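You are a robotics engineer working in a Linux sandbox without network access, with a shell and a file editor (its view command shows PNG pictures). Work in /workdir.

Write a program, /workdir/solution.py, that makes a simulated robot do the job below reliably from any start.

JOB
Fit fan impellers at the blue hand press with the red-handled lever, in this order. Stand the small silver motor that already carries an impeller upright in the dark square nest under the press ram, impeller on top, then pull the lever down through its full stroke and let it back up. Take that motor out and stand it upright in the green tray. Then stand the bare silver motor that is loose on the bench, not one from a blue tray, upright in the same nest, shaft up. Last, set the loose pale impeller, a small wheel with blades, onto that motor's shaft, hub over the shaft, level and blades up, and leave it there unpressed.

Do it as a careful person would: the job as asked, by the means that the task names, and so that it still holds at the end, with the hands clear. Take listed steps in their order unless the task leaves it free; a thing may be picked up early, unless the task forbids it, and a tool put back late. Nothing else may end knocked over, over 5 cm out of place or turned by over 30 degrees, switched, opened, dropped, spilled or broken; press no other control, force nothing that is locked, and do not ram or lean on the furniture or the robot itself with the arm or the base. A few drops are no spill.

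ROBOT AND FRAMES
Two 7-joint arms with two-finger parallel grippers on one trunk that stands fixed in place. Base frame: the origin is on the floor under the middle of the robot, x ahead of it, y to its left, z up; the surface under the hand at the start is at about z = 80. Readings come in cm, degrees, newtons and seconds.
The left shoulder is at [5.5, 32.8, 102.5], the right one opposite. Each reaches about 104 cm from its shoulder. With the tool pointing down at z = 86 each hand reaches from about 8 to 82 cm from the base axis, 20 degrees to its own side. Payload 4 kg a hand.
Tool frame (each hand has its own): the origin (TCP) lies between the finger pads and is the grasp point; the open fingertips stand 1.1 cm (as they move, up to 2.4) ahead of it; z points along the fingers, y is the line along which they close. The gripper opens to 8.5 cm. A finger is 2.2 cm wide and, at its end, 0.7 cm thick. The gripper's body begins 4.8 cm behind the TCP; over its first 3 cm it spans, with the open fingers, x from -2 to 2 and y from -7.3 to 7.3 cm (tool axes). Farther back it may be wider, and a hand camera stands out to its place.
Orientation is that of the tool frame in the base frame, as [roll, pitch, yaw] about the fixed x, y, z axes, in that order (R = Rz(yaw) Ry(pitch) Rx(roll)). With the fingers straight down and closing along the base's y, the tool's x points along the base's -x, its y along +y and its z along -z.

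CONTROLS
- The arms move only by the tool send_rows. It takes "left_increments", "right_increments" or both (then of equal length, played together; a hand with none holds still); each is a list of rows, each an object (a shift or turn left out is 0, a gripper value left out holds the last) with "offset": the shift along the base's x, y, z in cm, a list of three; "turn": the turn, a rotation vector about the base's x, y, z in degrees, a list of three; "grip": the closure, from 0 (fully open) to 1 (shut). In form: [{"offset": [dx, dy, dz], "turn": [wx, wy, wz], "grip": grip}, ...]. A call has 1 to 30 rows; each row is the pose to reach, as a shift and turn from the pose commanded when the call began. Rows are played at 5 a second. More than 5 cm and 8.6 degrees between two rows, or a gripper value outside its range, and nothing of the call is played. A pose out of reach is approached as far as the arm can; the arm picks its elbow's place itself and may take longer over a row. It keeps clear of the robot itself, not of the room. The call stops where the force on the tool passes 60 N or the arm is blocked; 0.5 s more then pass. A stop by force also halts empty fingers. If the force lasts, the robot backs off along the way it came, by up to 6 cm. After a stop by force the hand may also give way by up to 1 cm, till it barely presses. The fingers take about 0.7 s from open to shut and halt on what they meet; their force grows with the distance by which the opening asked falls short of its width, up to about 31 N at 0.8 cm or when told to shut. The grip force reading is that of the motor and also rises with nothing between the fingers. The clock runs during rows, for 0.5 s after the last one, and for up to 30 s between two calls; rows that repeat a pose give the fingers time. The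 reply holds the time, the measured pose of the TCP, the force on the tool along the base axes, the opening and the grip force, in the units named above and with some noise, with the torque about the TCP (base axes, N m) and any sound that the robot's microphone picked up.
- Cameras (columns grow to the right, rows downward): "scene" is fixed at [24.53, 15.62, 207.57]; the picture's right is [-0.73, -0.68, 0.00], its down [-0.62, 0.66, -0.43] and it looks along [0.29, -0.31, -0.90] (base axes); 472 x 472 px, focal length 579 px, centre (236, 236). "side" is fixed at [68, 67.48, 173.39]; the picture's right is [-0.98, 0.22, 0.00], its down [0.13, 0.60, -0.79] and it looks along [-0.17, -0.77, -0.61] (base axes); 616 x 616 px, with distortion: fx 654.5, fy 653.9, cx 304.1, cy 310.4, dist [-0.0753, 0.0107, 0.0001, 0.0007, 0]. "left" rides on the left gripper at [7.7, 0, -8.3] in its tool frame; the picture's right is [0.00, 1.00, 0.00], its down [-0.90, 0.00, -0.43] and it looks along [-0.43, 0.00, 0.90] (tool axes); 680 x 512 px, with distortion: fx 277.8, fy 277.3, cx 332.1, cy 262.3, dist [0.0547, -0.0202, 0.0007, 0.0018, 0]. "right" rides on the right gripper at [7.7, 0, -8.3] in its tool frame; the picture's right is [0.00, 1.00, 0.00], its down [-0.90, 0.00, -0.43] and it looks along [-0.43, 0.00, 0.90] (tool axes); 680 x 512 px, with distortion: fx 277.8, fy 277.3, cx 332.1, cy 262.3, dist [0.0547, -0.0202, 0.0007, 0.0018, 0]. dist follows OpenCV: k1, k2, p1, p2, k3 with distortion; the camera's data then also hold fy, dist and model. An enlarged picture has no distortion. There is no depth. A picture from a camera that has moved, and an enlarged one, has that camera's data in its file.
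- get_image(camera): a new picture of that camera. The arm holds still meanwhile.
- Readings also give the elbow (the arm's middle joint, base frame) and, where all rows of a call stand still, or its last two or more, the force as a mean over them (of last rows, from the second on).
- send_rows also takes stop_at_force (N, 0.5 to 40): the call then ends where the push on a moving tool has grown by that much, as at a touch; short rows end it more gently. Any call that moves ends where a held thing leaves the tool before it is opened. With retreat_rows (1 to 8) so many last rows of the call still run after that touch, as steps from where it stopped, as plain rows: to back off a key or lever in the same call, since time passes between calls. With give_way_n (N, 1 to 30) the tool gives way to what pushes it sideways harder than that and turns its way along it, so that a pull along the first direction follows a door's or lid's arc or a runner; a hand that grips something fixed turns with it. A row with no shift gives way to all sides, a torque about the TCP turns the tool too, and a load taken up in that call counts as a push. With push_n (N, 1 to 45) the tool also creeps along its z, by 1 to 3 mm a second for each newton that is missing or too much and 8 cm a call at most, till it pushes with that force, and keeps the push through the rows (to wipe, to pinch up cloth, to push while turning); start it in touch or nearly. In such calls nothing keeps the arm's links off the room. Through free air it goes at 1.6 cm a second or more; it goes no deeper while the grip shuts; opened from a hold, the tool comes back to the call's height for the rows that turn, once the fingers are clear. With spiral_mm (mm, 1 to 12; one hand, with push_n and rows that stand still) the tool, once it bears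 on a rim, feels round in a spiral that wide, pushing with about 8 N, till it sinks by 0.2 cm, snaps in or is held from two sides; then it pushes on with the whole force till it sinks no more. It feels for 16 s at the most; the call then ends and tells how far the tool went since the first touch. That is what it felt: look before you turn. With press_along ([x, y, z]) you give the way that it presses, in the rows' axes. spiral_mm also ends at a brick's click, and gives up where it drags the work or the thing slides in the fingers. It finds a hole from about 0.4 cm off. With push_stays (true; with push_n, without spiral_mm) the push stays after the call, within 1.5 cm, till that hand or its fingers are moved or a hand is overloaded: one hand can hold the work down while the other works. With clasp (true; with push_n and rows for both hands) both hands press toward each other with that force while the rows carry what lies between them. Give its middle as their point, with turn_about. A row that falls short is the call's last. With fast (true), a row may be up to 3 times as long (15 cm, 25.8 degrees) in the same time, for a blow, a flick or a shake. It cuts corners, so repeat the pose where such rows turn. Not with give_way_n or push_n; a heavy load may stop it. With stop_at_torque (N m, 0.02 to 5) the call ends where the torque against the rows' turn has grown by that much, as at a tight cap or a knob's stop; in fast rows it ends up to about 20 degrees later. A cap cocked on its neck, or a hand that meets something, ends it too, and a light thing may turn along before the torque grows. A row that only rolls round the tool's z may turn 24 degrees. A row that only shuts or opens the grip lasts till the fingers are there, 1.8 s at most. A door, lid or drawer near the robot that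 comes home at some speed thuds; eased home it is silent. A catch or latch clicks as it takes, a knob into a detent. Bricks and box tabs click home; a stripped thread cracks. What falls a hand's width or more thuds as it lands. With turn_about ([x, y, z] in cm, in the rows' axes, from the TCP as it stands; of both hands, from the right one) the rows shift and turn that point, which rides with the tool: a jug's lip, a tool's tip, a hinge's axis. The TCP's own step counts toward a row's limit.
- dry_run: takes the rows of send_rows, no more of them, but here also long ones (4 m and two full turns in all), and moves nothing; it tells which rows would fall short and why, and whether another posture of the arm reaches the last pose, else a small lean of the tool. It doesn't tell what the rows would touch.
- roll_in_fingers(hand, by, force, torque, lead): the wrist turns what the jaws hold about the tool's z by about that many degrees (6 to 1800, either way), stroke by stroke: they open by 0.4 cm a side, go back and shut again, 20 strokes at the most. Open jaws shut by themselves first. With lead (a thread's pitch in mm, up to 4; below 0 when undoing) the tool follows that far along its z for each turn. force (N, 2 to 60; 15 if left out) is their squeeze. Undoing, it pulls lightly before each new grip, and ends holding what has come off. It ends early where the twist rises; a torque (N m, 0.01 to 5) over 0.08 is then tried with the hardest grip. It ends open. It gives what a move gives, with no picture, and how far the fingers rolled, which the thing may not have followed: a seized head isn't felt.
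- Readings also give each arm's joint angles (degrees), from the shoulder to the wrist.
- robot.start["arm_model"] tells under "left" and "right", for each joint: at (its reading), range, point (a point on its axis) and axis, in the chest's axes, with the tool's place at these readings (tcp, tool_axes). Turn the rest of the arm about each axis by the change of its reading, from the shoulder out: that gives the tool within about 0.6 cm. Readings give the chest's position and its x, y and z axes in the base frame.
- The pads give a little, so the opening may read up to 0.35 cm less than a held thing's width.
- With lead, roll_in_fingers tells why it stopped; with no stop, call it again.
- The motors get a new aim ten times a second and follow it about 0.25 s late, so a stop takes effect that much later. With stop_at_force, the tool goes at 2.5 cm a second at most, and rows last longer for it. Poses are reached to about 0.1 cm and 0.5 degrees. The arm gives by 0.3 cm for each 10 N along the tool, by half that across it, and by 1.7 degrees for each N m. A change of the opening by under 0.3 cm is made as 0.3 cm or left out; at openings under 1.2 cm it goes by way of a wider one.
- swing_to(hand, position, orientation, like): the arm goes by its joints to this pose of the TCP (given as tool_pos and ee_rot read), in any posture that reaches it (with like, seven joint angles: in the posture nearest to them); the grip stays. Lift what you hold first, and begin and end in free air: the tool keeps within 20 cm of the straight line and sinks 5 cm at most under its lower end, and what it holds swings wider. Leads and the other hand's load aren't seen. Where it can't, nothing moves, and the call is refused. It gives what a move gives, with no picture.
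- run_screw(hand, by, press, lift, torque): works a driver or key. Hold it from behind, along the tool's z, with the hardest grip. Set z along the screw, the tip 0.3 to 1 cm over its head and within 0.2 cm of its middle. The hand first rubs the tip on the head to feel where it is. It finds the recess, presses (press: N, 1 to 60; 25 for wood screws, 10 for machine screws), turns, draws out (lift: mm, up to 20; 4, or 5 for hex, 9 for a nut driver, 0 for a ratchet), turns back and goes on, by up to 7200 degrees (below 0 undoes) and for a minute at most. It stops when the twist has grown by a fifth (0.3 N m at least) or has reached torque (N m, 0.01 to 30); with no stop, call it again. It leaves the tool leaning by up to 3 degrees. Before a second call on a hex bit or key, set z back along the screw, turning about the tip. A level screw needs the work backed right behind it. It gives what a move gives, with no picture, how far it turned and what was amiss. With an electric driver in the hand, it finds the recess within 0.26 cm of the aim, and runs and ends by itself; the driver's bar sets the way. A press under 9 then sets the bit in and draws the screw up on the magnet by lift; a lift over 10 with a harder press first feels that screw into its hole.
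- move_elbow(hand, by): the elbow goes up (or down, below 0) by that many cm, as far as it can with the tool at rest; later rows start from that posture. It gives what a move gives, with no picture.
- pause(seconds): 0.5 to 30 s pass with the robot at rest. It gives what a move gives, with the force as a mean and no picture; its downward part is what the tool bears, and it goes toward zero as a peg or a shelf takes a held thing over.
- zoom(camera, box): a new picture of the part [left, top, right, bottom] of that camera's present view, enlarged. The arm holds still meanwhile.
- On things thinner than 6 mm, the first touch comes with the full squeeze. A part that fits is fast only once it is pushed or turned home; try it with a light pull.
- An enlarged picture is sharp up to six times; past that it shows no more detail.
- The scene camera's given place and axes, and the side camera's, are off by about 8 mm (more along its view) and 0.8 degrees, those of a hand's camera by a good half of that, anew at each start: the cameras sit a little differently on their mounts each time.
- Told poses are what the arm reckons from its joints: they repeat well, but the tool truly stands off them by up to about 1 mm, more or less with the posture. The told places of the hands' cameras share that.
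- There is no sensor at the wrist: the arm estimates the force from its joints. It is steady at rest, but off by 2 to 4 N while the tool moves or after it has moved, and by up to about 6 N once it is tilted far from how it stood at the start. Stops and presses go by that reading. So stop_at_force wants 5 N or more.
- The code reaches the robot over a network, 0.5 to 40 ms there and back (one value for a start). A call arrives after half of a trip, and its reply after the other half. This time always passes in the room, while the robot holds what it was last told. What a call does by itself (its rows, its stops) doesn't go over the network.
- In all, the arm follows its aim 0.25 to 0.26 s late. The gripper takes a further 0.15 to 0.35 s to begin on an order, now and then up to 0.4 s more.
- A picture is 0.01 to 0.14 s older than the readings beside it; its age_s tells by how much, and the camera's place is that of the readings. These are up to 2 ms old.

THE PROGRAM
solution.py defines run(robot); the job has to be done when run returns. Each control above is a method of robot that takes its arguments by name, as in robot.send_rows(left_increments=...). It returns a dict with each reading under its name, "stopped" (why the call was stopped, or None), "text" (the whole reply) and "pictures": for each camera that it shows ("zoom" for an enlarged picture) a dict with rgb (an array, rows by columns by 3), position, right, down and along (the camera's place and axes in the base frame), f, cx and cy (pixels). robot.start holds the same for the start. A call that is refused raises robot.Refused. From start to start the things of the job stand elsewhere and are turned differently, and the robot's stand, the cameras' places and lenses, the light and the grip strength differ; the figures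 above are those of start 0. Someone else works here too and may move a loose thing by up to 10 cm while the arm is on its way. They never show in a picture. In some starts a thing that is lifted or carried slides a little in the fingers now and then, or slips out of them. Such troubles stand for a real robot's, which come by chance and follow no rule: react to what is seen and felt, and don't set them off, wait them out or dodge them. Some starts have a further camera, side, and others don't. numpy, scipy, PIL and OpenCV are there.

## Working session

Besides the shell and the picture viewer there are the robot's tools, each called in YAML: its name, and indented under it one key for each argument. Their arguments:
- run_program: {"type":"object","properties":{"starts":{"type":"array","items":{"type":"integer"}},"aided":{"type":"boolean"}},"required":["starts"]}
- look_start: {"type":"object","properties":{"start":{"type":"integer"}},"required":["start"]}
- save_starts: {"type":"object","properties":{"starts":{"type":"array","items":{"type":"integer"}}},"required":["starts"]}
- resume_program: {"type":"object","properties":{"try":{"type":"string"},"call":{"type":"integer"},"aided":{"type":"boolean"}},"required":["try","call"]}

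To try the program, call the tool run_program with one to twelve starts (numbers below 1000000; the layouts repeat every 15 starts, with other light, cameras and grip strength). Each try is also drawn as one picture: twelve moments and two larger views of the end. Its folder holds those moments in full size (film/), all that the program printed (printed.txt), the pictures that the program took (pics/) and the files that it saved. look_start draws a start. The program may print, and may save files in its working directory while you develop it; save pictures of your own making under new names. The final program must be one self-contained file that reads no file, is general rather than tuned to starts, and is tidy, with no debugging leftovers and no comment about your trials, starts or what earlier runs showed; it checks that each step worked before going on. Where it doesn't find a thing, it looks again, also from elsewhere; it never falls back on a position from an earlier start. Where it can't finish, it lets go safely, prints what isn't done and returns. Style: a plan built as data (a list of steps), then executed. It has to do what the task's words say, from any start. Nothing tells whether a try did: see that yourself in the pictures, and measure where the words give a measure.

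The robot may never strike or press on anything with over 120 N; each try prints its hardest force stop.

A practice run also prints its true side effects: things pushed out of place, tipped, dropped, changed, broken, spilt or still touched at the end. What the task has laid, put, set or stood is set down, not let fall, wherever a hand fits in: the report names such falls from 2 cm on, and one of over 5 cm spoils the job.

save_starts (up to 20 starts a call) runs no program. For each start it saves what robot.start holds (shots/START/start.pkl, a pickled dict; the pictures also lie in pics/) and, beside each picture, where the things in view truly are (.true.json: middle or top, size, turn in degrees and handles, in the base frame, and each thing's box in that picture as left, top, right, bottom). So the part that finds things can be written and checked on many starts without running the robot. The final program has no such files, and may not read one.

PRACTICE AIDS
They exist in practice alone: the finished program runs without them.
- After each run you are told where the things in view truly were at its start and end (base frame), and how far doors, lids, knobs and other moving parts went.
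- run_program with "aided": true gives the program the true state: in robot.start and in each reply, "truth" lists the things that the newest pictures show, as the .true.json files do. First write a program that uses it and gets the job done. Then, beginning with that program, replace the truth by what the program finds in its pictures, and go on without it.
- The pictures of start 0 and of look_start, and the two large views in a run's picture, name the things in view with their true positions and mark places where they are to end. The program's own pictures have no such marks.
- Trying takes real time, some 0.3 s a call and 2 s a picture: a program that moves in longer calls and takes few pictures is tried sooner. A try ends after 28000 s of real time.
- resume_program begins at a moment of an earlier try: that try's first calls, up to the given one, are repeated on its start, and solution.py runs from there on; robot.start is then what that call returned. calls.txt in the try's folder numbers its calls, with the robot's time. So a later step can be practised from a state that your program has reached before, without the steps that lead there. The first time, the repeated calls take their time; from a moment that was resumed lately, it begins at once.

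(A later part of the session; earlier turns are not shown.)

run_program:
  starts: [118,119,120,121,122,123]

```text
start 118: the program ran to its end; ended at 648 s after 362 calls; force stops 0; side effects: none; picture: runs/037_start118/film.png
truly, at the start (base frame, cm): motor with loose impeller middle [69.9, 17.5, 82.6], turned 60.0 degrees; arbor press nest top [78.0, 18.0, 83.8], turned -90.0 degrees; arbor press lever middle [84.5, 12.0, 116.3], turned to -0.0 degrees (shut 0.0, open 100.0); passed tray top [46.5, -20.0, 80.4], turned -168.0 degrees; untested small motor middle [63.2, 6.7, 82.6], turned -164.0 degrees; unchecked impeller middle [54.9, 1.1, 80.8], turned 97.0 degrees; motor reject tray middle [50.0, -41.2, 82.5], turned 0.0 degrees; passed tray middle [46.5, -20.0, 81.5], turned -168.0 degrees; arbor press ram middle [78.0, 18.0, 106.5], slid to -0.0 (shut 0.0, open 6.0)
truly, at the end (base frame, cm): motor with loose impeller middle [54.6, -17.6, 83.0], turned 59.0 degrees; arbor press nest top [78.0, 18.0, 83.8], turned -90.0 degrees; arbor press lever middle [84.5, 12.0, 116.3], turned to -0.0 degrees (shut 0.0, open 100.0); passed tray top [46.5, -20.0, 80.4], turned -169.0 degrees; untested small motor middle [78.0, 18.0, 86.4], turned -137.0 degrees; unchecked impeller middle [78.0, 18.0, 89.9], turned -16.0 degrees; arbor press ram middle [78.0, 18.0, 106.5], slid to 0.0 (shut 0.0, open 6.0); motor tester ram middle [80.0, -15.0, 103.9], slid to 0.0 (shut 0.0, open 8.5); impeller middle [54.6, -17.6, 85.4], slid to 0.5 (shut 0.0, open 0.5); motor bench tools drawer middle [52.0, -8.0, 69.0], slid to 0.0 (shut 0.0, open 35.2); passed tray middle [46.5, -20.0, 81.5], turned -169.0 degrees
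truly, parts that move: arbor press lever turns from 0 (shut) to 100 (open) degrees: -0 at the start, -0 to 100 on the way, -0 at the end; arbor press ram slides from 0 (shut) to 60 (open) mm: -0 at the start, -0 to 60 on the way, 0 at the end; impeller balancer power switch turns from 0 (shut) to 70 (open) degrees: 0 at the start, 0 to 0 on the way, 0 at the end; impeller slides from 0 (shut) to 5 (open) mm: 0 at the start, 0 to 5 on the way, 5 at the end; motor bench tools drawer slides from 0 (shut) to 352 (open) mm: 0 at the start, 0 to 0 on the way, 0 at the end; motor tester ram slides from 0 (shut) to 85 (open) mm: 0 at the start, 0 to 0 on the way, 0 at the end; motor tester power switch turns from 0 (shut) to 70 (open) degrees: 0 at the start, 0 to 0 on the way, 0 at the end; motor tester start button slides from 0 (shut) to 4 (open) mm: -0 at the start, -0 to -0 on the way, -0 at the end
Trouble while trying to stand the motor that carries an impeller in the nest: practice mishap.
Trouble while trying to stand the bare motor in the nest: practice mishap.
Trouble while trying to set the loose impeller on its shaft: practice mishap.
The job is done.

start 119: the program ran to its end; ended at 251 s after 110 calls; force stops 0; side effects: rotor tipped; picture: runs/037_start119/film.png
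truly, at the start (base frame, cm): motor with loose impeller middle [66.6, 20.7, 82.6], turned -122.0 degrees; arbor press nest top [83.0, 13.0, 83.8], turned -90.0 degrees; arbor press lever middle [89.5, 7.0, 116.3], turned to -0.0 degrees (shut 0.0, open 100.0); passed tray top [57.6, -26.4, 80.4], turned 14.0 degrees; untested small motor middle [54.6, 21.7, 82.6], turned 120.0 degrees; unchecked impeller middle [54.6, -9.0, 80.8], turned 91.0 degrees; passed tray middle [57.6, -26.4, 81.5], turned 14.0 degrees; impeller middle [66.6, 20.7, 85.5], slid to 0.0 (shut 0.0, open 0.5); motor reject tray middle [58.4, -52.0, 82.5], turned 0.0 degrees
truly, at the end (base frame, cm): motor with loose impeller middle [84.1, 17.6, 85.6], turned 141.0 degrees; arbor press nest top [83.0, 13.0, 83.8], turned -90.0 degrees; arbor press lever middle [89.5, 7.0, 116.3], turned to -0.0 degrees (shut 0.0, open 100.0); passed tray top [57.6, -26.4, 80.4], turned 14.0 degrees; untested small motor middle [54.6, 21.7, 82.6], turned 120.0 degrees; unchecked impeller middle [54.6, -9.0, 80.8], turned 91.0 degrees; arbor press ram middle [83.0, 13.0, 106.5], slid to -0.0 (shut 0.0, open 6.0); impeller middle [85.9, 19.8, 85.5], slid to 0.0 (shut 0.0, open 0.5); motor bench tools drawer middle [57.0, -13.0, 69.0], slid to 0.0 (shut 0.0, open 35.2); passed tray middle [57.6, -26.4, 81.5], turned 14.0 degrees
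truly, parts that move: arbor press lever turns from 0 (shut) to 100 (open) degrees: -0 at the start, -0 to -0 on the way, -0 at the end; impeller slides from 0 (shut) to 5 (open) mm: 0 at the start, 0 to 0 on the way, 0 at the end; arbor press ram slides from 0 (shut) to 60 (open) mm: -0 at the start, -0 to -0 on the way, -0 at the end; motor bench tools drawer slides from 0 (shut) to 352 (open) mm: 0 at the start, 0 to 0 on the way, 0 at the end; motor tester ram slides from 0 (shut) to 85 (open) mm: 0 at the start, 0 to 0 on the way, 0 at the end; motor tester power switch turns from 0 (shut) to 70 (open) degrees: 0 at the start, 0 to 0 on the way, 0 at the end; motor tester start button slides from 0 (shut) to 4 (open) mm: -0 at the start, -0 to -0 on the way, -0 at the end
Trouble while trying to stand the motor that carries an impeller in the nest: practice mishap.
Trouble while trying to stand the motor that carries an impeller in the nest: no free way to take the fallen motor with the loose impeller and set it down.
Trouble while trying to stand the motor that carries an impeller in the nest: no free way to take the fallen motor with the loose impeller and set it down.
Trouble while trying to stand the motor that carries an impeller in the nest: no free way to take the fallen motor with the loose impeller and set it down.
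Trouble while trying to stand the motor that carries an impeller in the nest: no free way to take the fallen motor with the loose impeller and set it down.
Trouble while trying to stand the motor that carries an impeller in the nest: no free way to take the fallen motor with the loose impeller and set it down.
Trouble while trying to stand the motor that carries an impeller in the nest: no free way to take the fallen motor with the loose impeller and set it down.
Trouble while trying to stand the motor that carries an impeller in the nest: no free way to take the fallen motor with the loose impeller and set it down.
Not done: stand the motor that carries an impeller in the nest; pull the lever through its stroke and let it back up; stand that motor in the green tray; stand the bare motor in the nest; set the loose impeller on its shaft; take the hand away.

start 120: the program ran to its end; ended at 736 s after 416 calls; force stops 0; side effects: none; picture: runs/037_start120/film.png
truly, at the start (base frame, cm): motor with loose impeller middle [56.9, 0.5, 82.6], turned 3.0 degrees; arbor press nest top [68.0, 3.0, 83.8], turned -90.0 degrees; arbor press lever middle [74.5, -3.0, 116.3], turned to -0.0 degrees (shut 0.0, open 100.0); passed tray top [49.2, -45.5, 80.4], turned -92.0 degrees; untested small motor middle [47.2, -18.0, 82.6], turned 145.0 degrees; unchecked impeller middle [40.6, -13.8, 80.8], turned 82.0 degrees; motor tester ram middle [70.0, -30.0, 103.9], slid to 0.0 (shut 0.0, open 8.5); passed tray middle [49.2, -45.5, 81.5], turned -92.0 degrees; motor tester power switch middle [67.5, -42.7, 84.8], turned to 0.0 degrees (shut 0.0, open 70.0); arbor press ram middle [68.0, 3.0, 106.5], slid to -0.0 (shut 0.0, open 6.0); motor tester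 start button middle [68.1, -48.0, 84.5], slid to -0.0 (shut 0.0, open 0.4)
truly, at the end (base frame, cm): motor with loose impeller middle [51.1, -51.3, 83.0], turned -144.0 degrees; arbor press nest top [68.0, 3.0, 83.8], turned -90.0 degrees; arbor press lever middle [74.5, -3.0, 116.3], turned to -0.0 degrees (shut 0.0, open 100.0); passed tray top [49.2, -45.5, 80.4], turned -92.0 degrees; untested small motor middle [68.0, 3.0, 86.4], turned 178.0 degrees; unchecked impeller middle [68.0, 3.0, 89.9], turned -106.0 degrees; arbor press ram middle [68.0, 3.0, 106.5], slid to 0.0 (shut 0.0, open 6.0); motor tester ram middle [70.0, -30.0, 103.9], slid to 0.0 (shut 0.0, open 8.5); motor bench tools drawer middle [42.0, -23.0, 69.0], slid to 0.0 (shut 0.0, open 35.2); motor reject tray middle [40.0, -68.3, 82.5], turned 0.0 degrees
truly, parts that move: arbor press lever turns from 0 (shut) to 100 (open) degrees: -0 at the start, -0 to 100 on the way, -0 at the end; motor tester ram slides from 0 (shut) to 85 (open) mm: 0 at the start, 0 to 0 on the way, 0 at the end; motor tester power switch turns from 0 (shut) to 70 (open) degrees: 0 at the start, 0 to 0 on the way, 0 at the end; arbor press ram slides from 0 (shut) to 60 (open) mm: -0 at the start, -0 to 60 on the way, 0 at the end; motor tester start button slides from 0 (shut) to 4 (open) mm: -0 at the start, -0 to -0 on the way, -0 at the end; impeller balancer power switch turns from 0 (shut) to 70 (open) degrees: 0 at the start, 0 to 0 on the way, 0 at the end; impeller slides from 0 (shut) to 5 (open) mm: 0 at the start, 0 to 5 on the way, 5 at the end; motor bench tools drawer slides from 0 (shut) to 352 (open) mm: 0 at the start, 0 to 0 on the way, 0 at the end
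Trouble while trying to stand the motor that carries an impeller in the nest: practice mishap.
Trouble while trying to stand the motor that carries an impeller in the nest: the fingers did not close on the fallen motor with the loose impeller.
Trouble while trying to stand the bare motor in the nest: practice mishap.
Trouble while trying to set the loose impeller on its shaft: practice mishap.
The job is done.

start 121: the program ran to its end; ended at 240 s after 106 calls; force stops 0; side effects: rotor tipped; picture: runs/037_start121/film.png
truly, at the start (base frame, cm): motor with loose impeller middle [65.6, 19.3, 82.6], turned 137.0 degrees; arbor press nest top [68.0, 8.0, 83.8], turned -90.0 degrees; arbor press lever middle [74.5, 2.0, 116.3], turned to -0.0 degrees (shut 0.0, open 100.0); passed tray top [37.9, -22.1, 80.4], turned 90.0 degrees; untested small motor middle [51.5, 6.1, 82.6], turned 90.0 degrees; unchecked impeller middle [39.9, -3.9, 80.8], turned -77.0 degrees; passed tray middle [37.9, -22.1, 81.5], turned 90.0 degrees; motor reject tray middle [40.0, -48.1, 82.5], turned 0.0 degrees; motor tester ram middle [70.0, -25.0, 103.9], slid to 0.0 (shut 0.0, open 8.5); arbor press ram middle [68.0, 8.0, 106.5], slid to -0.0 (shut 0.0, open 6.0); motor tester power switch middle [67.5, -37.7, 84.8], turned to 0.0 degrees (shut 0.0, open 70.0); impeller middle [65.6, 19.3, 85.5], slid to 0.0 (shut 0.0, open 0.5); motor tester start button middle [68.1, -43.0, 84.5], slid to -0.0 (shut 0.0, open 0.4)
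truly, at the end (base frame, cm): motor with loose impeller middle [70.7, 8.1, 85.7], turned -89.0 degrees; arbor press nest top [68.0, 8.0, 83.8], turned -90.0 degrees; arbor press lever middle [74.5, 2.0, 116.3], turned to -0.0 degrees (shut 0.0, open 100.0); passed tray top [37.9, -22.1, 80.4], turned 90.0 degrees; untested small motor middle [51.5, 6.1, 82.6], turned 90.0 degrees; unchecked impeller middle [39.9, -3.9, 80.8], turned -77.0 degrees; arbor press ram middle [68.0, 8.0, 106.5], slid to -0.0 (shut 0.0, open 6.0); impeller middle [73.5, 8.1, 85.7], slid to 0.0 (shut 0.0, open 0.5); passed tray middle [37.9, -22.1, 81.5], turned 90.0 degrees; motor bench tools drawer middle [42.0, -18.0, 69.0], slid to 0.0 (shut 0.0, open 35.2); motor tester ram middle [70.0, -25.0, 103.9], slid to 0.0 (shut 0.0, open 8.5); to check tray middle [38.0, -73.1, 81.5], turned -90.0 degrees; motor reject tray middle [40.0, -48.1, 82.5], turned 0.0 degrees
truly, parts that move: arbor press lever turns from 0 (shut) to 100 (open) degrees: -0 at the start, -0 to -0 on the way, -0 at the end; motor tester ram slides from 0 (shut) to 85 (open) mm: 0 at the start, 0 to 0 on the way, 0 at the end; arbor press ram slides from 0 (shut) to 60 (open) mm: -0 at the start, -0 to -0 on the way, -0 at the end; motor tester power switch turns from 0 (shut) to 70 (open) degrees: 0 at the start, 0 to 0 on the way, 0 at the end; impeller slides from 0 (shut) to 5 (open) mm: 0 at the start, 0 to 0 on the way, 0 at the end; motor tester start button slides from 0 (shut) to 4 (open) mm: -0 at the start, -0 to -0 on the way, -0 at the end; impeller balancer power switch turns from 0 (shut) to 70 (open) degrees: 0 at the start, 0 to 0 on the way, 0 at the end; motor bench tools drawer slides from 0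 (shut) to 352 (open) mm: 0 at the start, 0 to 0 on the way, 0 at the end
Trouble while trying to stand the motor that carries an impeller in the nest: practice mishap.
Trouble while trying to stand the motor that carries an impeller in the nest: no free way to take the fallen motor with the loose impeller and set it down.
Trouble while trying to stand the motor that carries an impeller in the nest: no free way to take the fallen motor with the loose impeller and set it down.
Trouble while trying to stand the motor that carries an impeller in the nest: no free way to take the fallen motor with the loose impeller and set it down.
Trouble while trying to stand the motor that carries an impeller in the nest: no free way to take the fallen motor with the loose impeller and set it down.
Trouble while trying to stand the motor that carries an impeller in the nest: no free way to take the fallen motor with the loose impeller and set it down.
Trouble while trying to stand the motor that carries an impeller in the nest: no free way to take the fallen motor with the loose impeller and set it down.
Trouble while trying to stand the motor that carries an impeller in the nest: no free way to take the fallen motor with the loose impeller and set it down.
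Not done: stand the motor that carries an impeller in the nest; pull the lever through its stroke and let it back up; stand that motor in the green tray; stand the bare motor in the nest; set the loose impeller on its shaft; take the hand away.

start 122: the program ran to its end; ended at 781 s after 434 calls; force stops 0; side effects: none; picture: runs/037_start122/film.png
truly, at the start (base frame, cm): motor with loose impeller middle [56.8, 9.9, 82.6], turned 165.0 degrees; arbor press nest top [68.0, 3.0, 83.8], turned -90.0 degrees; arbor press lever middle [74.5, -3.0, 116.3], turned to -0.0 degrees (shut 0.0, open 100.0); passed tray top [50.0, -42.3, 80.4], turned -102.0 degrees; untested small motor middle [64.5, -7.0, 82.6], turned 7.0 degrees; unchecked impeller middle [50.0, -22.0, 80.8], turned -64.0 degrees; motor tester ram middle [70.0, -30.0, 103.9], slid to 0.0 (shut 0.0, open 8.5); passed tray middle [50.0, -42.3, 81.5], turned -102.0 degrees; impeller middle [56.8, 9.9, 85.5], slid to 0.0 (shut 0.0, open 0.5); motor tester power switch middle [67.5, -42.7, 84.8], turned to 0.0 degrees (shut 0.0, open 70.0); arbor press ram middle [68.0, 3.0, 106.5], slid to -0.0 (shut 0.0, open 6.0); motor tester start button middle [68.1, -48.0, 84.5], slid to -0.0 (shut 0.0, open 0.4)
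truly, at the end (base frame, cm): motor with loose impeller middle [52.4, -47.3, 83.0], turned 120.0 degrees; arbor press nest top [68.0, 3.0, 83.8], turned -90.0 degrees; arbor press lever middle [74.5, -3.0, 116.3], turned to -0.0 degrees (shut 0.0, open 100.0); passed tray top [50.0, -42.3, 80.4], turned -102.0 degrees; untested small motor middle [67.9, 2.9, 86.4], turned 1.0 degrees; unchecked impeller middle [67.9, 2.9, 89.9], turned -43.0 degrees; arbor press ram middle [68.0, 3.0, 106.5], slid to 0.0 (shut 0.0, open 6.0); motor tester ram middle [70.0, -30.0, 103.9], slid to 0.0 (shut 0.0, open 8.5); motor bench tools drawer middle [42.0, -23.0, 69.0], slid to 0.0 (shut 0.0, open 35.2); motor reject tray middle [40.0, -68.7, 82.5], turned 0.0 degrees
truly, parts that move: arbor press lever turns from 0 (shut) to 100 (open) degrees: -0 at the start, -0 to 100 on the way, -0 at the end; motor tester ram slides from 0 (shut) to 85 (open) mm: 0 at the start, 0 to 0 on the way, 0 at the end; impeller slides from 0 (shut) to 5 (open) mm: 0 at the start, 0 to 5 on the way, 5 at the end; motor tester power switch turns from 0 (shut) to 70 (open) degrees: 0 at the start, 0 to 0 on the way, 0 at the end; arbor press ram slides from 0 (shut) to 60 (open) mm: -0 at the start, -0 to 60 on the way, 0 at the end; motor tester start button slides from 0 (shut) to 4 (open) mm: -0 at the start, -0 to -0 on the way, -0 at the end; impeller balancer power switch turns from 0 (shut) to 70 (open) degrees: 0 at the start, 0 to 0 on the way, 0 at the end; motor bench tools drawer slides from 0 (shut) to 352 (open) mm: 0 at the start, 0 to 0 on the way, 0 at the end
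Trouble while trying to stand the motor that carries an impeller in the nest: practice mishap.
Trouble while trying to stand the motor that carries an impeller in the nest: the fingers did not close on the fallen motor with the loose impeller.
Trouble while trying to stand the bare motor in the nest: practice mishap.
Trouble while trying to set the loose impeller on its shaft: practice mishap.
The job is done.

start 123: the program ran to its end; ended at 1464 s after 895 calls; force stops 0; side effects: impeller new tipped; impeller new on the floor; impeller new was dropped, not set down; picture: runs/037_start123/film.png
truly, at the start (base frame, cm): motor with loose impeller middle [51.6, 8.8, 82.6], turned -58.0 degrees; arbor press nest top [68.0, 8.0, 83.8], turned -90.0 degrees; arbor press lever middle [74.5, 2.0, 116.3], turned to -0.0 degrees (shut 0.0, open 100.0); passed tray top [39.9, -24.6, 80.4], turned -136.0 degrees; untested small motor middle [44.6, 20.5, 82.6], turned 142.0 degrees; unchecked impeller middle [45.3, -3.3, 80.8], turned 5.0 degrees; passed tray middle [39.9, -24.6, 81.5], turned -136.0 degrees; motor tester ram middle [70.0, -25.0, 103.9], slid to 0.0 (shut 0.0, open 8.5); motor reject tray middle [40.0, -51.1, 82.5], turned 0.0 degrees; impeller middle [51.6, 8.8, 85.5], slid to 0.0 (shut 0.0, open 0.5); arbor press ram middle [68.0, 8.0, 106.5], slid to -0.0 (shut 0.0, open 6.0); motor tester power switch middle [67.5, -37.7, 84.8], turned to 0.0 degrees (shut 0.0, open 70.0); motor tester start button middle [68.1, -43.0, 84.5], slid to -0.0 (shut 0.0, open 0.4)
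truly, at the end (base frame, cm): motor with loose impeller middle [39.3, -30.2, 83.0], turned 161.0 degrees; arbor press nest top [68.0, 8.0, 83.8], turned -90.0 degrees; arbor press lever middle [74.5, 2.0, 116.3], turned to -0.0 degrees (shut 0.0, open 100.0); passed tray top [39.9, -24.6, 80.4], turned -136.0 degrees; untested small motor middle [68.0, 8.0, 86.4], turned 169.0 degrees; unchecked impeller middle [98.2, -125.1, 2.5], turned 108.0 degrees; motor reject tray middle [40.0, -51.1, 82.5], turned 0.0 degrees; to check tray middle [38.0, -76.1, 81.5], turned -90.0 degrees; arbor press ram middle [68.0, 8.0, 106.5], slid to 0.0 (shut 0.0, open 6.0)
truly, parts that move: arbor press lever turns from 0 (shut) to 100 (open) degrees: -0 at the start, -0 to 100 on the way, -0 at the end; motor tester ram slides from 0 (shut) to 85 (open) mm: 0 at the start, 0 to 0 on the way, 0 at the end; impeller slides from 0 (shut) to 5 (open) mm: 0 at the start, 0 to 5 on the way, 5 at the end; arbor press ram slides from 0 (shut) to 60 (open) mm: -0 at the start, -0 to 60 on the way, 0 at the end; motor tester power switch turns from 0 (shut) to 70 (open) degrees: 0 at the start, 0 to 0 on the way, 0 at the end; motor tester start button slides from 0 (shut) to 4 (open) mm: -0 at the start, -0 to -0 on the way, -0 at the end; impeller balancer power switch turns from 0 (shut) to 70 (open) degrees: 0 at the start, 0 to 0 on the way, 0 at the end; motor bench tools drawer slides from 0 (shut) to 352 (open) mm: 0 at the start, 0 to 0 on the way, 0 at the end
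Trouble while trying to stand the motor that carries an impeller in the nest: practice mishap.
Trouble while trying to stand the bare motor in the nest: practice mishap.
Trouble while trying to set the loose impeller on its shaft: practice mishap.
Trouble while trying to set the loose impeller on its shaft: the impeller is not to be seen.
Trouble while trying to set the loose impeller on its shaft: the impeller is not to be seen.
Trouble while trying to set the loose impeller on its shaft: the impeller is not to be seen.
Trouble while trying to set the loose impeller on its shaft: the impeller is not to be seen.
Trouble while trying to set the loose impeller on its shaft: the impeller is not to be seen.
Trouble while trying to set the loose impeller on its shaft: the impeller is not to be seen.
Trouble while trying to set the loose impeller on its shaft: the impeller is not to be seen.
Not done: set the loose impeller on its shaft; take the hand away.
```

```bash
cd /workdir; for s in 118 120 122; do echo == $s; grep "MISHAP\|TROUBLE\|TAKEN\|fallen\|draw back" runs/037_start$s/log.txt | grep -v "candidate\|snapped" | awk '!($2=="fallen" && $0 ~ / 0\.[0-5][0-9] \[/)' | sed 's/motor with the loose impeller/FIT/' | cut -c1-110; done
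```

```text
== 118
62 TAKEN FIT 70 2.70 2.76
88 MISHAP knock FIT [-0.13 0.99 0.00]
88 TROUBLE practice mishap [75.98 19.19 92.48 0.18] 70.10 6.09 ['move', '_put_and_knock']
129 fallen FIT 0.85 [78.73 22.40 85.77] 90.51 -3.97
175 fallen FIT 0.87 [78.89 22.49 85.71] 92.43 -2.08
184 TAKEN fallen FIT 66 3.04 5.19
200 fallen FIT 0.90 [63.34 28.12 82.12] 94.82 13.40
228 fallen FIT 0.89 [63.36 28.16 82.18] 94.79 13.41
236 TAKEN fallen FIT -12 3.35 2.64
288 TAKEN FIT 70 2.70 2.73
364 TAKEN pressed motor 70 2.55 2.67
400 TAKEN bare motor 70 2.75 2.67
406 MISHAP edge bare motor [-0.48 -1.29 2.75]
406 TROUBLE practice mishap [76.40 16.71 88.54 -5.58] 70.20 5.49 ['move', '_put_and_knock', 'put', '_carry_and
421 TAKEN bare motor 70 2.75 2.67
449 TAKEN impeller 66 2.05 5.04
456 MISHAP edge impeller [-1.88 3.91 2.05]
456 TROUBLE practice mishap [75.32 22.18 92.45 -21.77] 66.30 6.81 ['move', '_put_and_knock', 'put', '_carry_an
499 fallen impeller 0.90 [77.53 27.37 82.59] -87.11 0.09
533 fallen impeller 0.87 [77.54 27.34 82.60] -87.03 -0.52
541 TAKEN fallen impeller 25 4.42 5.19
557 fallen impeller 0.87 [60.55 27.08 82.48] -80.85 -0.09
561 draw back
569 fallen impeller 0.87 [60.55 27.04 82.63] -80.60 -0.08
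577 TAKEN fallen impeller -24 3.30 5.01
627 TAKEN impeller 66 2.05 5.16
== 120
59 TAKEN FIT 70 2.70 2.67
86 MISHAP knock FIT [0.76 0.65 0.00]
86 TROUBLE practice mishap [67.21 3.81 92.52 0.08] 69.90 5.97 ['move', '_put_and_knock']
90 fallen FIT 0.84 [70.85 8.20 85.81] 50.96 0.57
112 fallen FIT 0.85 [70.96 8.43 86.01] 50.58 -0.98
121 TAKEN fallen FIT 66 2.98 1.59
121 TROUBLE the fingers did not close on the fallen FIT [71.15 11.04 85.93 -83.95] 66.01 1.59 ['move', '_put_a
167 fallen FIT 0.88 [69.02 7.37 85.66] -3.66 14.02
200 fallen FIT 0.87 [69.30 7.10 85.52] -3.75 13.47
208 fallen FIT 0.88 [69.31 7.14 85.51] -3.66 13.47
216 TAKEN fallen FIT 71 3.24 2.81
235 fallen FIT 0.85 [54.50 7.86 82.29] 23.86 13.26
243 fallen FIT 0.88 [54.48 7.82 82.41] 24.05 13.26
251 TAKEN fallen FIT 66 2.34 2.67
267 fallen FIT 0.86 [45.51 13.81 82.40] 48.98 13.85
290 fallen FIT 0.87 [45.68 13.99 82.17] 48.86 14.10
299 TAKEN fallen FIT -12 3.35 2.65
350 TAKEN FIT 70 2.70 2.67
426 TAKEN pressed motor 70 2.55 2.67
464 TAKEN bare motor 70 2.75 2.67
471 MISHAP edge bare motor [-2.14 -3.35 2.75]
471 TROUBLE practice mishap [64.77 -0.05 88.33 -8.91] 70.10 5.37 ['move', '_put_and_knock', 'put', '_carry_and
486 TAKEN bare motor 70 2.75 2.73
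515 TAKEN impeller 66 2.05 5.13
524 MISHAP edge impeller [-2.26 1.23 2.05]
524 TROUBLE practice mishap [65.06 4.24 92.41 7.59] 66.00 6.75 ['move', '_put_and_knock', 'put', '_carry_and_s
564 fallen impeller 0.79 [54.24 6.25 81.15] -59.14 -76.56
567 fallen impeller 0.82 [54.30 6.14 81.02] -48.35 -84.00
570 fallen impeller 0.77 [54.19 6.34 81.29] -71.51 -77.25
573 fallen impeller 0.75 [54.57 5.63 81.32] -61.72 -28.12
580 fallen impeller 0.65 [54.73 5.14 80.63] -66.28 -27.22
605 fallen impeller 0.94 [54.39 5.81 80.86] 65.83 -89.39
613 TAKEN fallen impeller -24 2.48 5.05
635 fallen impeller 0.85 [48.48 -3.11 82.71] -114.77 -0.69
653 fallen impeller 0.88 [48.41 -3.26 82.72] -114.61 -0.01
661 TAKEN fallen impeller -24 3.30 5.08
711 TAKEN impeller 66 2.05 5.13
== 122
60 TAKEN FIT 70 2.70 2.67
88 MISHAP knock FIT [-0.16 -0.99 0.00]
88 TROUBLE practice mishap [65.85 1.65 92.51 0.16] 69.80 6.00 ['move', '_put_and_knock']
91 fallen FIT 0.78 [68.78 -1.13 86.00] -92.61 -2.41
118 fallen FIT 0.85 [69.02 -1.31 85.67] -92.30 -3.08
128 TAKEN fallen FIT 66 3.01 1.71
128 TROUBLE the fingers did not close on the fallen FIT [67.36 -3.03 86.09 41.92] 65.81 1.71 ['move', '_put_an
134 fallen FIT 0.84 [68.95 1.15 85.68] -54.63 9.87
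151 draw back
165 fallen FIT 0.65 [68.95 1.37 85.82] -54.08 11.02
180 fallen FIT 0.66 [68.95 1.38 85.87] -53.81 11.43
180 draw back
214 fallen FIT 0.87 [68.61 1.45 86.04] -54.41 10.65
285 fallen FIT 0.87 [68.60 1.56 86.12] -54.44 10.13
318 fallen FIT 0.72 [68.99 1.35 85.69] -53.95 10.78
337 fallen FIT 0.68 [68.90 1.46 85.99] -54.29 9.93
351 fallen FIT 0.70 [68.95 1.39 85.83] -54.00 10.83
367 TAKEN fallen FIT 71 3.24 2.73
384 fallen FIT 0.84 [53.86 7.09 82.36] -97.85 12.88
419 fallen FIT 0.87 [53.74 6.87 82.22] -97.83 13.50
428 TAKEN fallen FIT -12 3.35 2.64
476 TAKEN FIT 70 2.70 2.64
550 TAKEN pressed motor 70 2.55 2.73
586 TAKEN bare motor 70 5.95 0.32
612 TAKEN bare motor 70 2.75 2.67
617 MISHAP edge bare motor [-3.87 -0.00 2.75]
617 TROUBLE practice mishap [62.95 3.26 88.41 -18.01] 70.00 5.37 ['move', '_put_and_knock', 'put', '_carry_and
632 TAKEN bare motor 70 2.75 2.73
662 TAKEN impeller 66 2.05 5.16
670 MISHAP edge impeller [-3.98 1.24 2.05]
670 TROUBLE practice mishap [63.10 4.05 92.42 4.37] 66.10 6.84 ['move', '_put_and_knock', 'put', '_carry_and_s
747 TAKEN impeller 66 2.05 5.05
```

```bash
cd /workdir && for s in 119 121; do echo == $s; grep "snapped fallen\|^[0-9]* fallen" runs/037_start$s/log.txt | head -4 | cut -c1-120; done; awk '/MISHAP edge impeller/{f=1} f' runs/037_start123/log.txt | grep -v candidate | head -14 | cut -c1-140
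```

```text
== 119
93 fallen motor with the loose impeller 0.81 [84.42 17.97 85.78] 51.11 -0.19
106 fallen motor with the loose impeller 0.59 [85.44 18.50 84.55] 51.38 -3.40
118 fallen motor with the loose impeller 0.41 [91.14 34.29 82.56] -2.98 6.26
118    snapped fallen motor with the loose impeller [84.46 17.99 83.11]
== 121
93 fallen motor with the loose impeller 0.88 [71.04 8.11 85.91] 0.38 1.22
93    snapped fallen motor with the loose impeller [71.29 8.12 83.00]
110 fallen motor with the loose impeller 0.89 [71.01 8.10 85.91] 0.41 1.08
110    snapped fallen motor with the loose impeller [71.33 8.11 83.00]
616 MISHAP edge impeller [-1.71 1.56 2.05]
616 TROUBLE practice mishap [65.60 9.38 92.37 13.53] 65.80 6.85 ['move', '_put_and_knock', 'put', '_carry_and_spill']
616 LETGO
618 >> heard: thud
621 fallen impeller 0.50 [75.74 30.89 82.37] 14.24 -4.29
624 fallen impeller 0.50 [89.25 13.70 82.78] 100.00 0.00
626 fallen impeller 0.50 [94.75 2.60 82.78] 80.00 0.00
646 fallen impeller 0.36 [79.69 -18.44 81.36] 34.28 -87.83
648 fallen impeller 0.43 [65.57 -20.25 81.18] -54.62 -86.71
651 fallen impeller 0.41 [78.09 -22.19 83.04] 39.14 0.86
654 fallen impeller 0.40 [65.38 -21.93 82.63] -51.31 -6.09
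661 fallen impeller 0.40 [79.23 -18.71 81.04] -0.62 -87.79
664 fallen impeller 0.37 [65.71 -28.19 80.92] -79.46 -85.25
667 fallen impeller 0.36 [80.90 -27.53 81.20] -3.76 -87.65
```

```bash
cd /workdir && ls && wc -l src/* dev/log.py && cat mk.sh && sh mk.sh && wc -l solution.py
```

```text
dev
mk.sh
mk_aided.sh
mkm.sh
mont.py
pics
runs
shots
solution.py
solution_v35.py
src
src_v35
start0
summ.py
tile.py
v
  115 src/p0_head.py
  162 src/p1_arm.py
  157 src/p2_parts.py
  239 src/p3a_fit.py
   93 src/p3b_models.py
  272 src/p3c_scene.py
  122 src/p4_plan.py
  606 src/p5_job.py
   48 dev/log.py
 1814 total
cat src/p0_head.py src/p1_arm.py src/p2_parts.py src/p3a_fit.py src/p3b_models.py src/p3c_scene.py src/p4_plan.py src/p5_job.py dev/log.py $1 > solution.py
1814 solution.py
```

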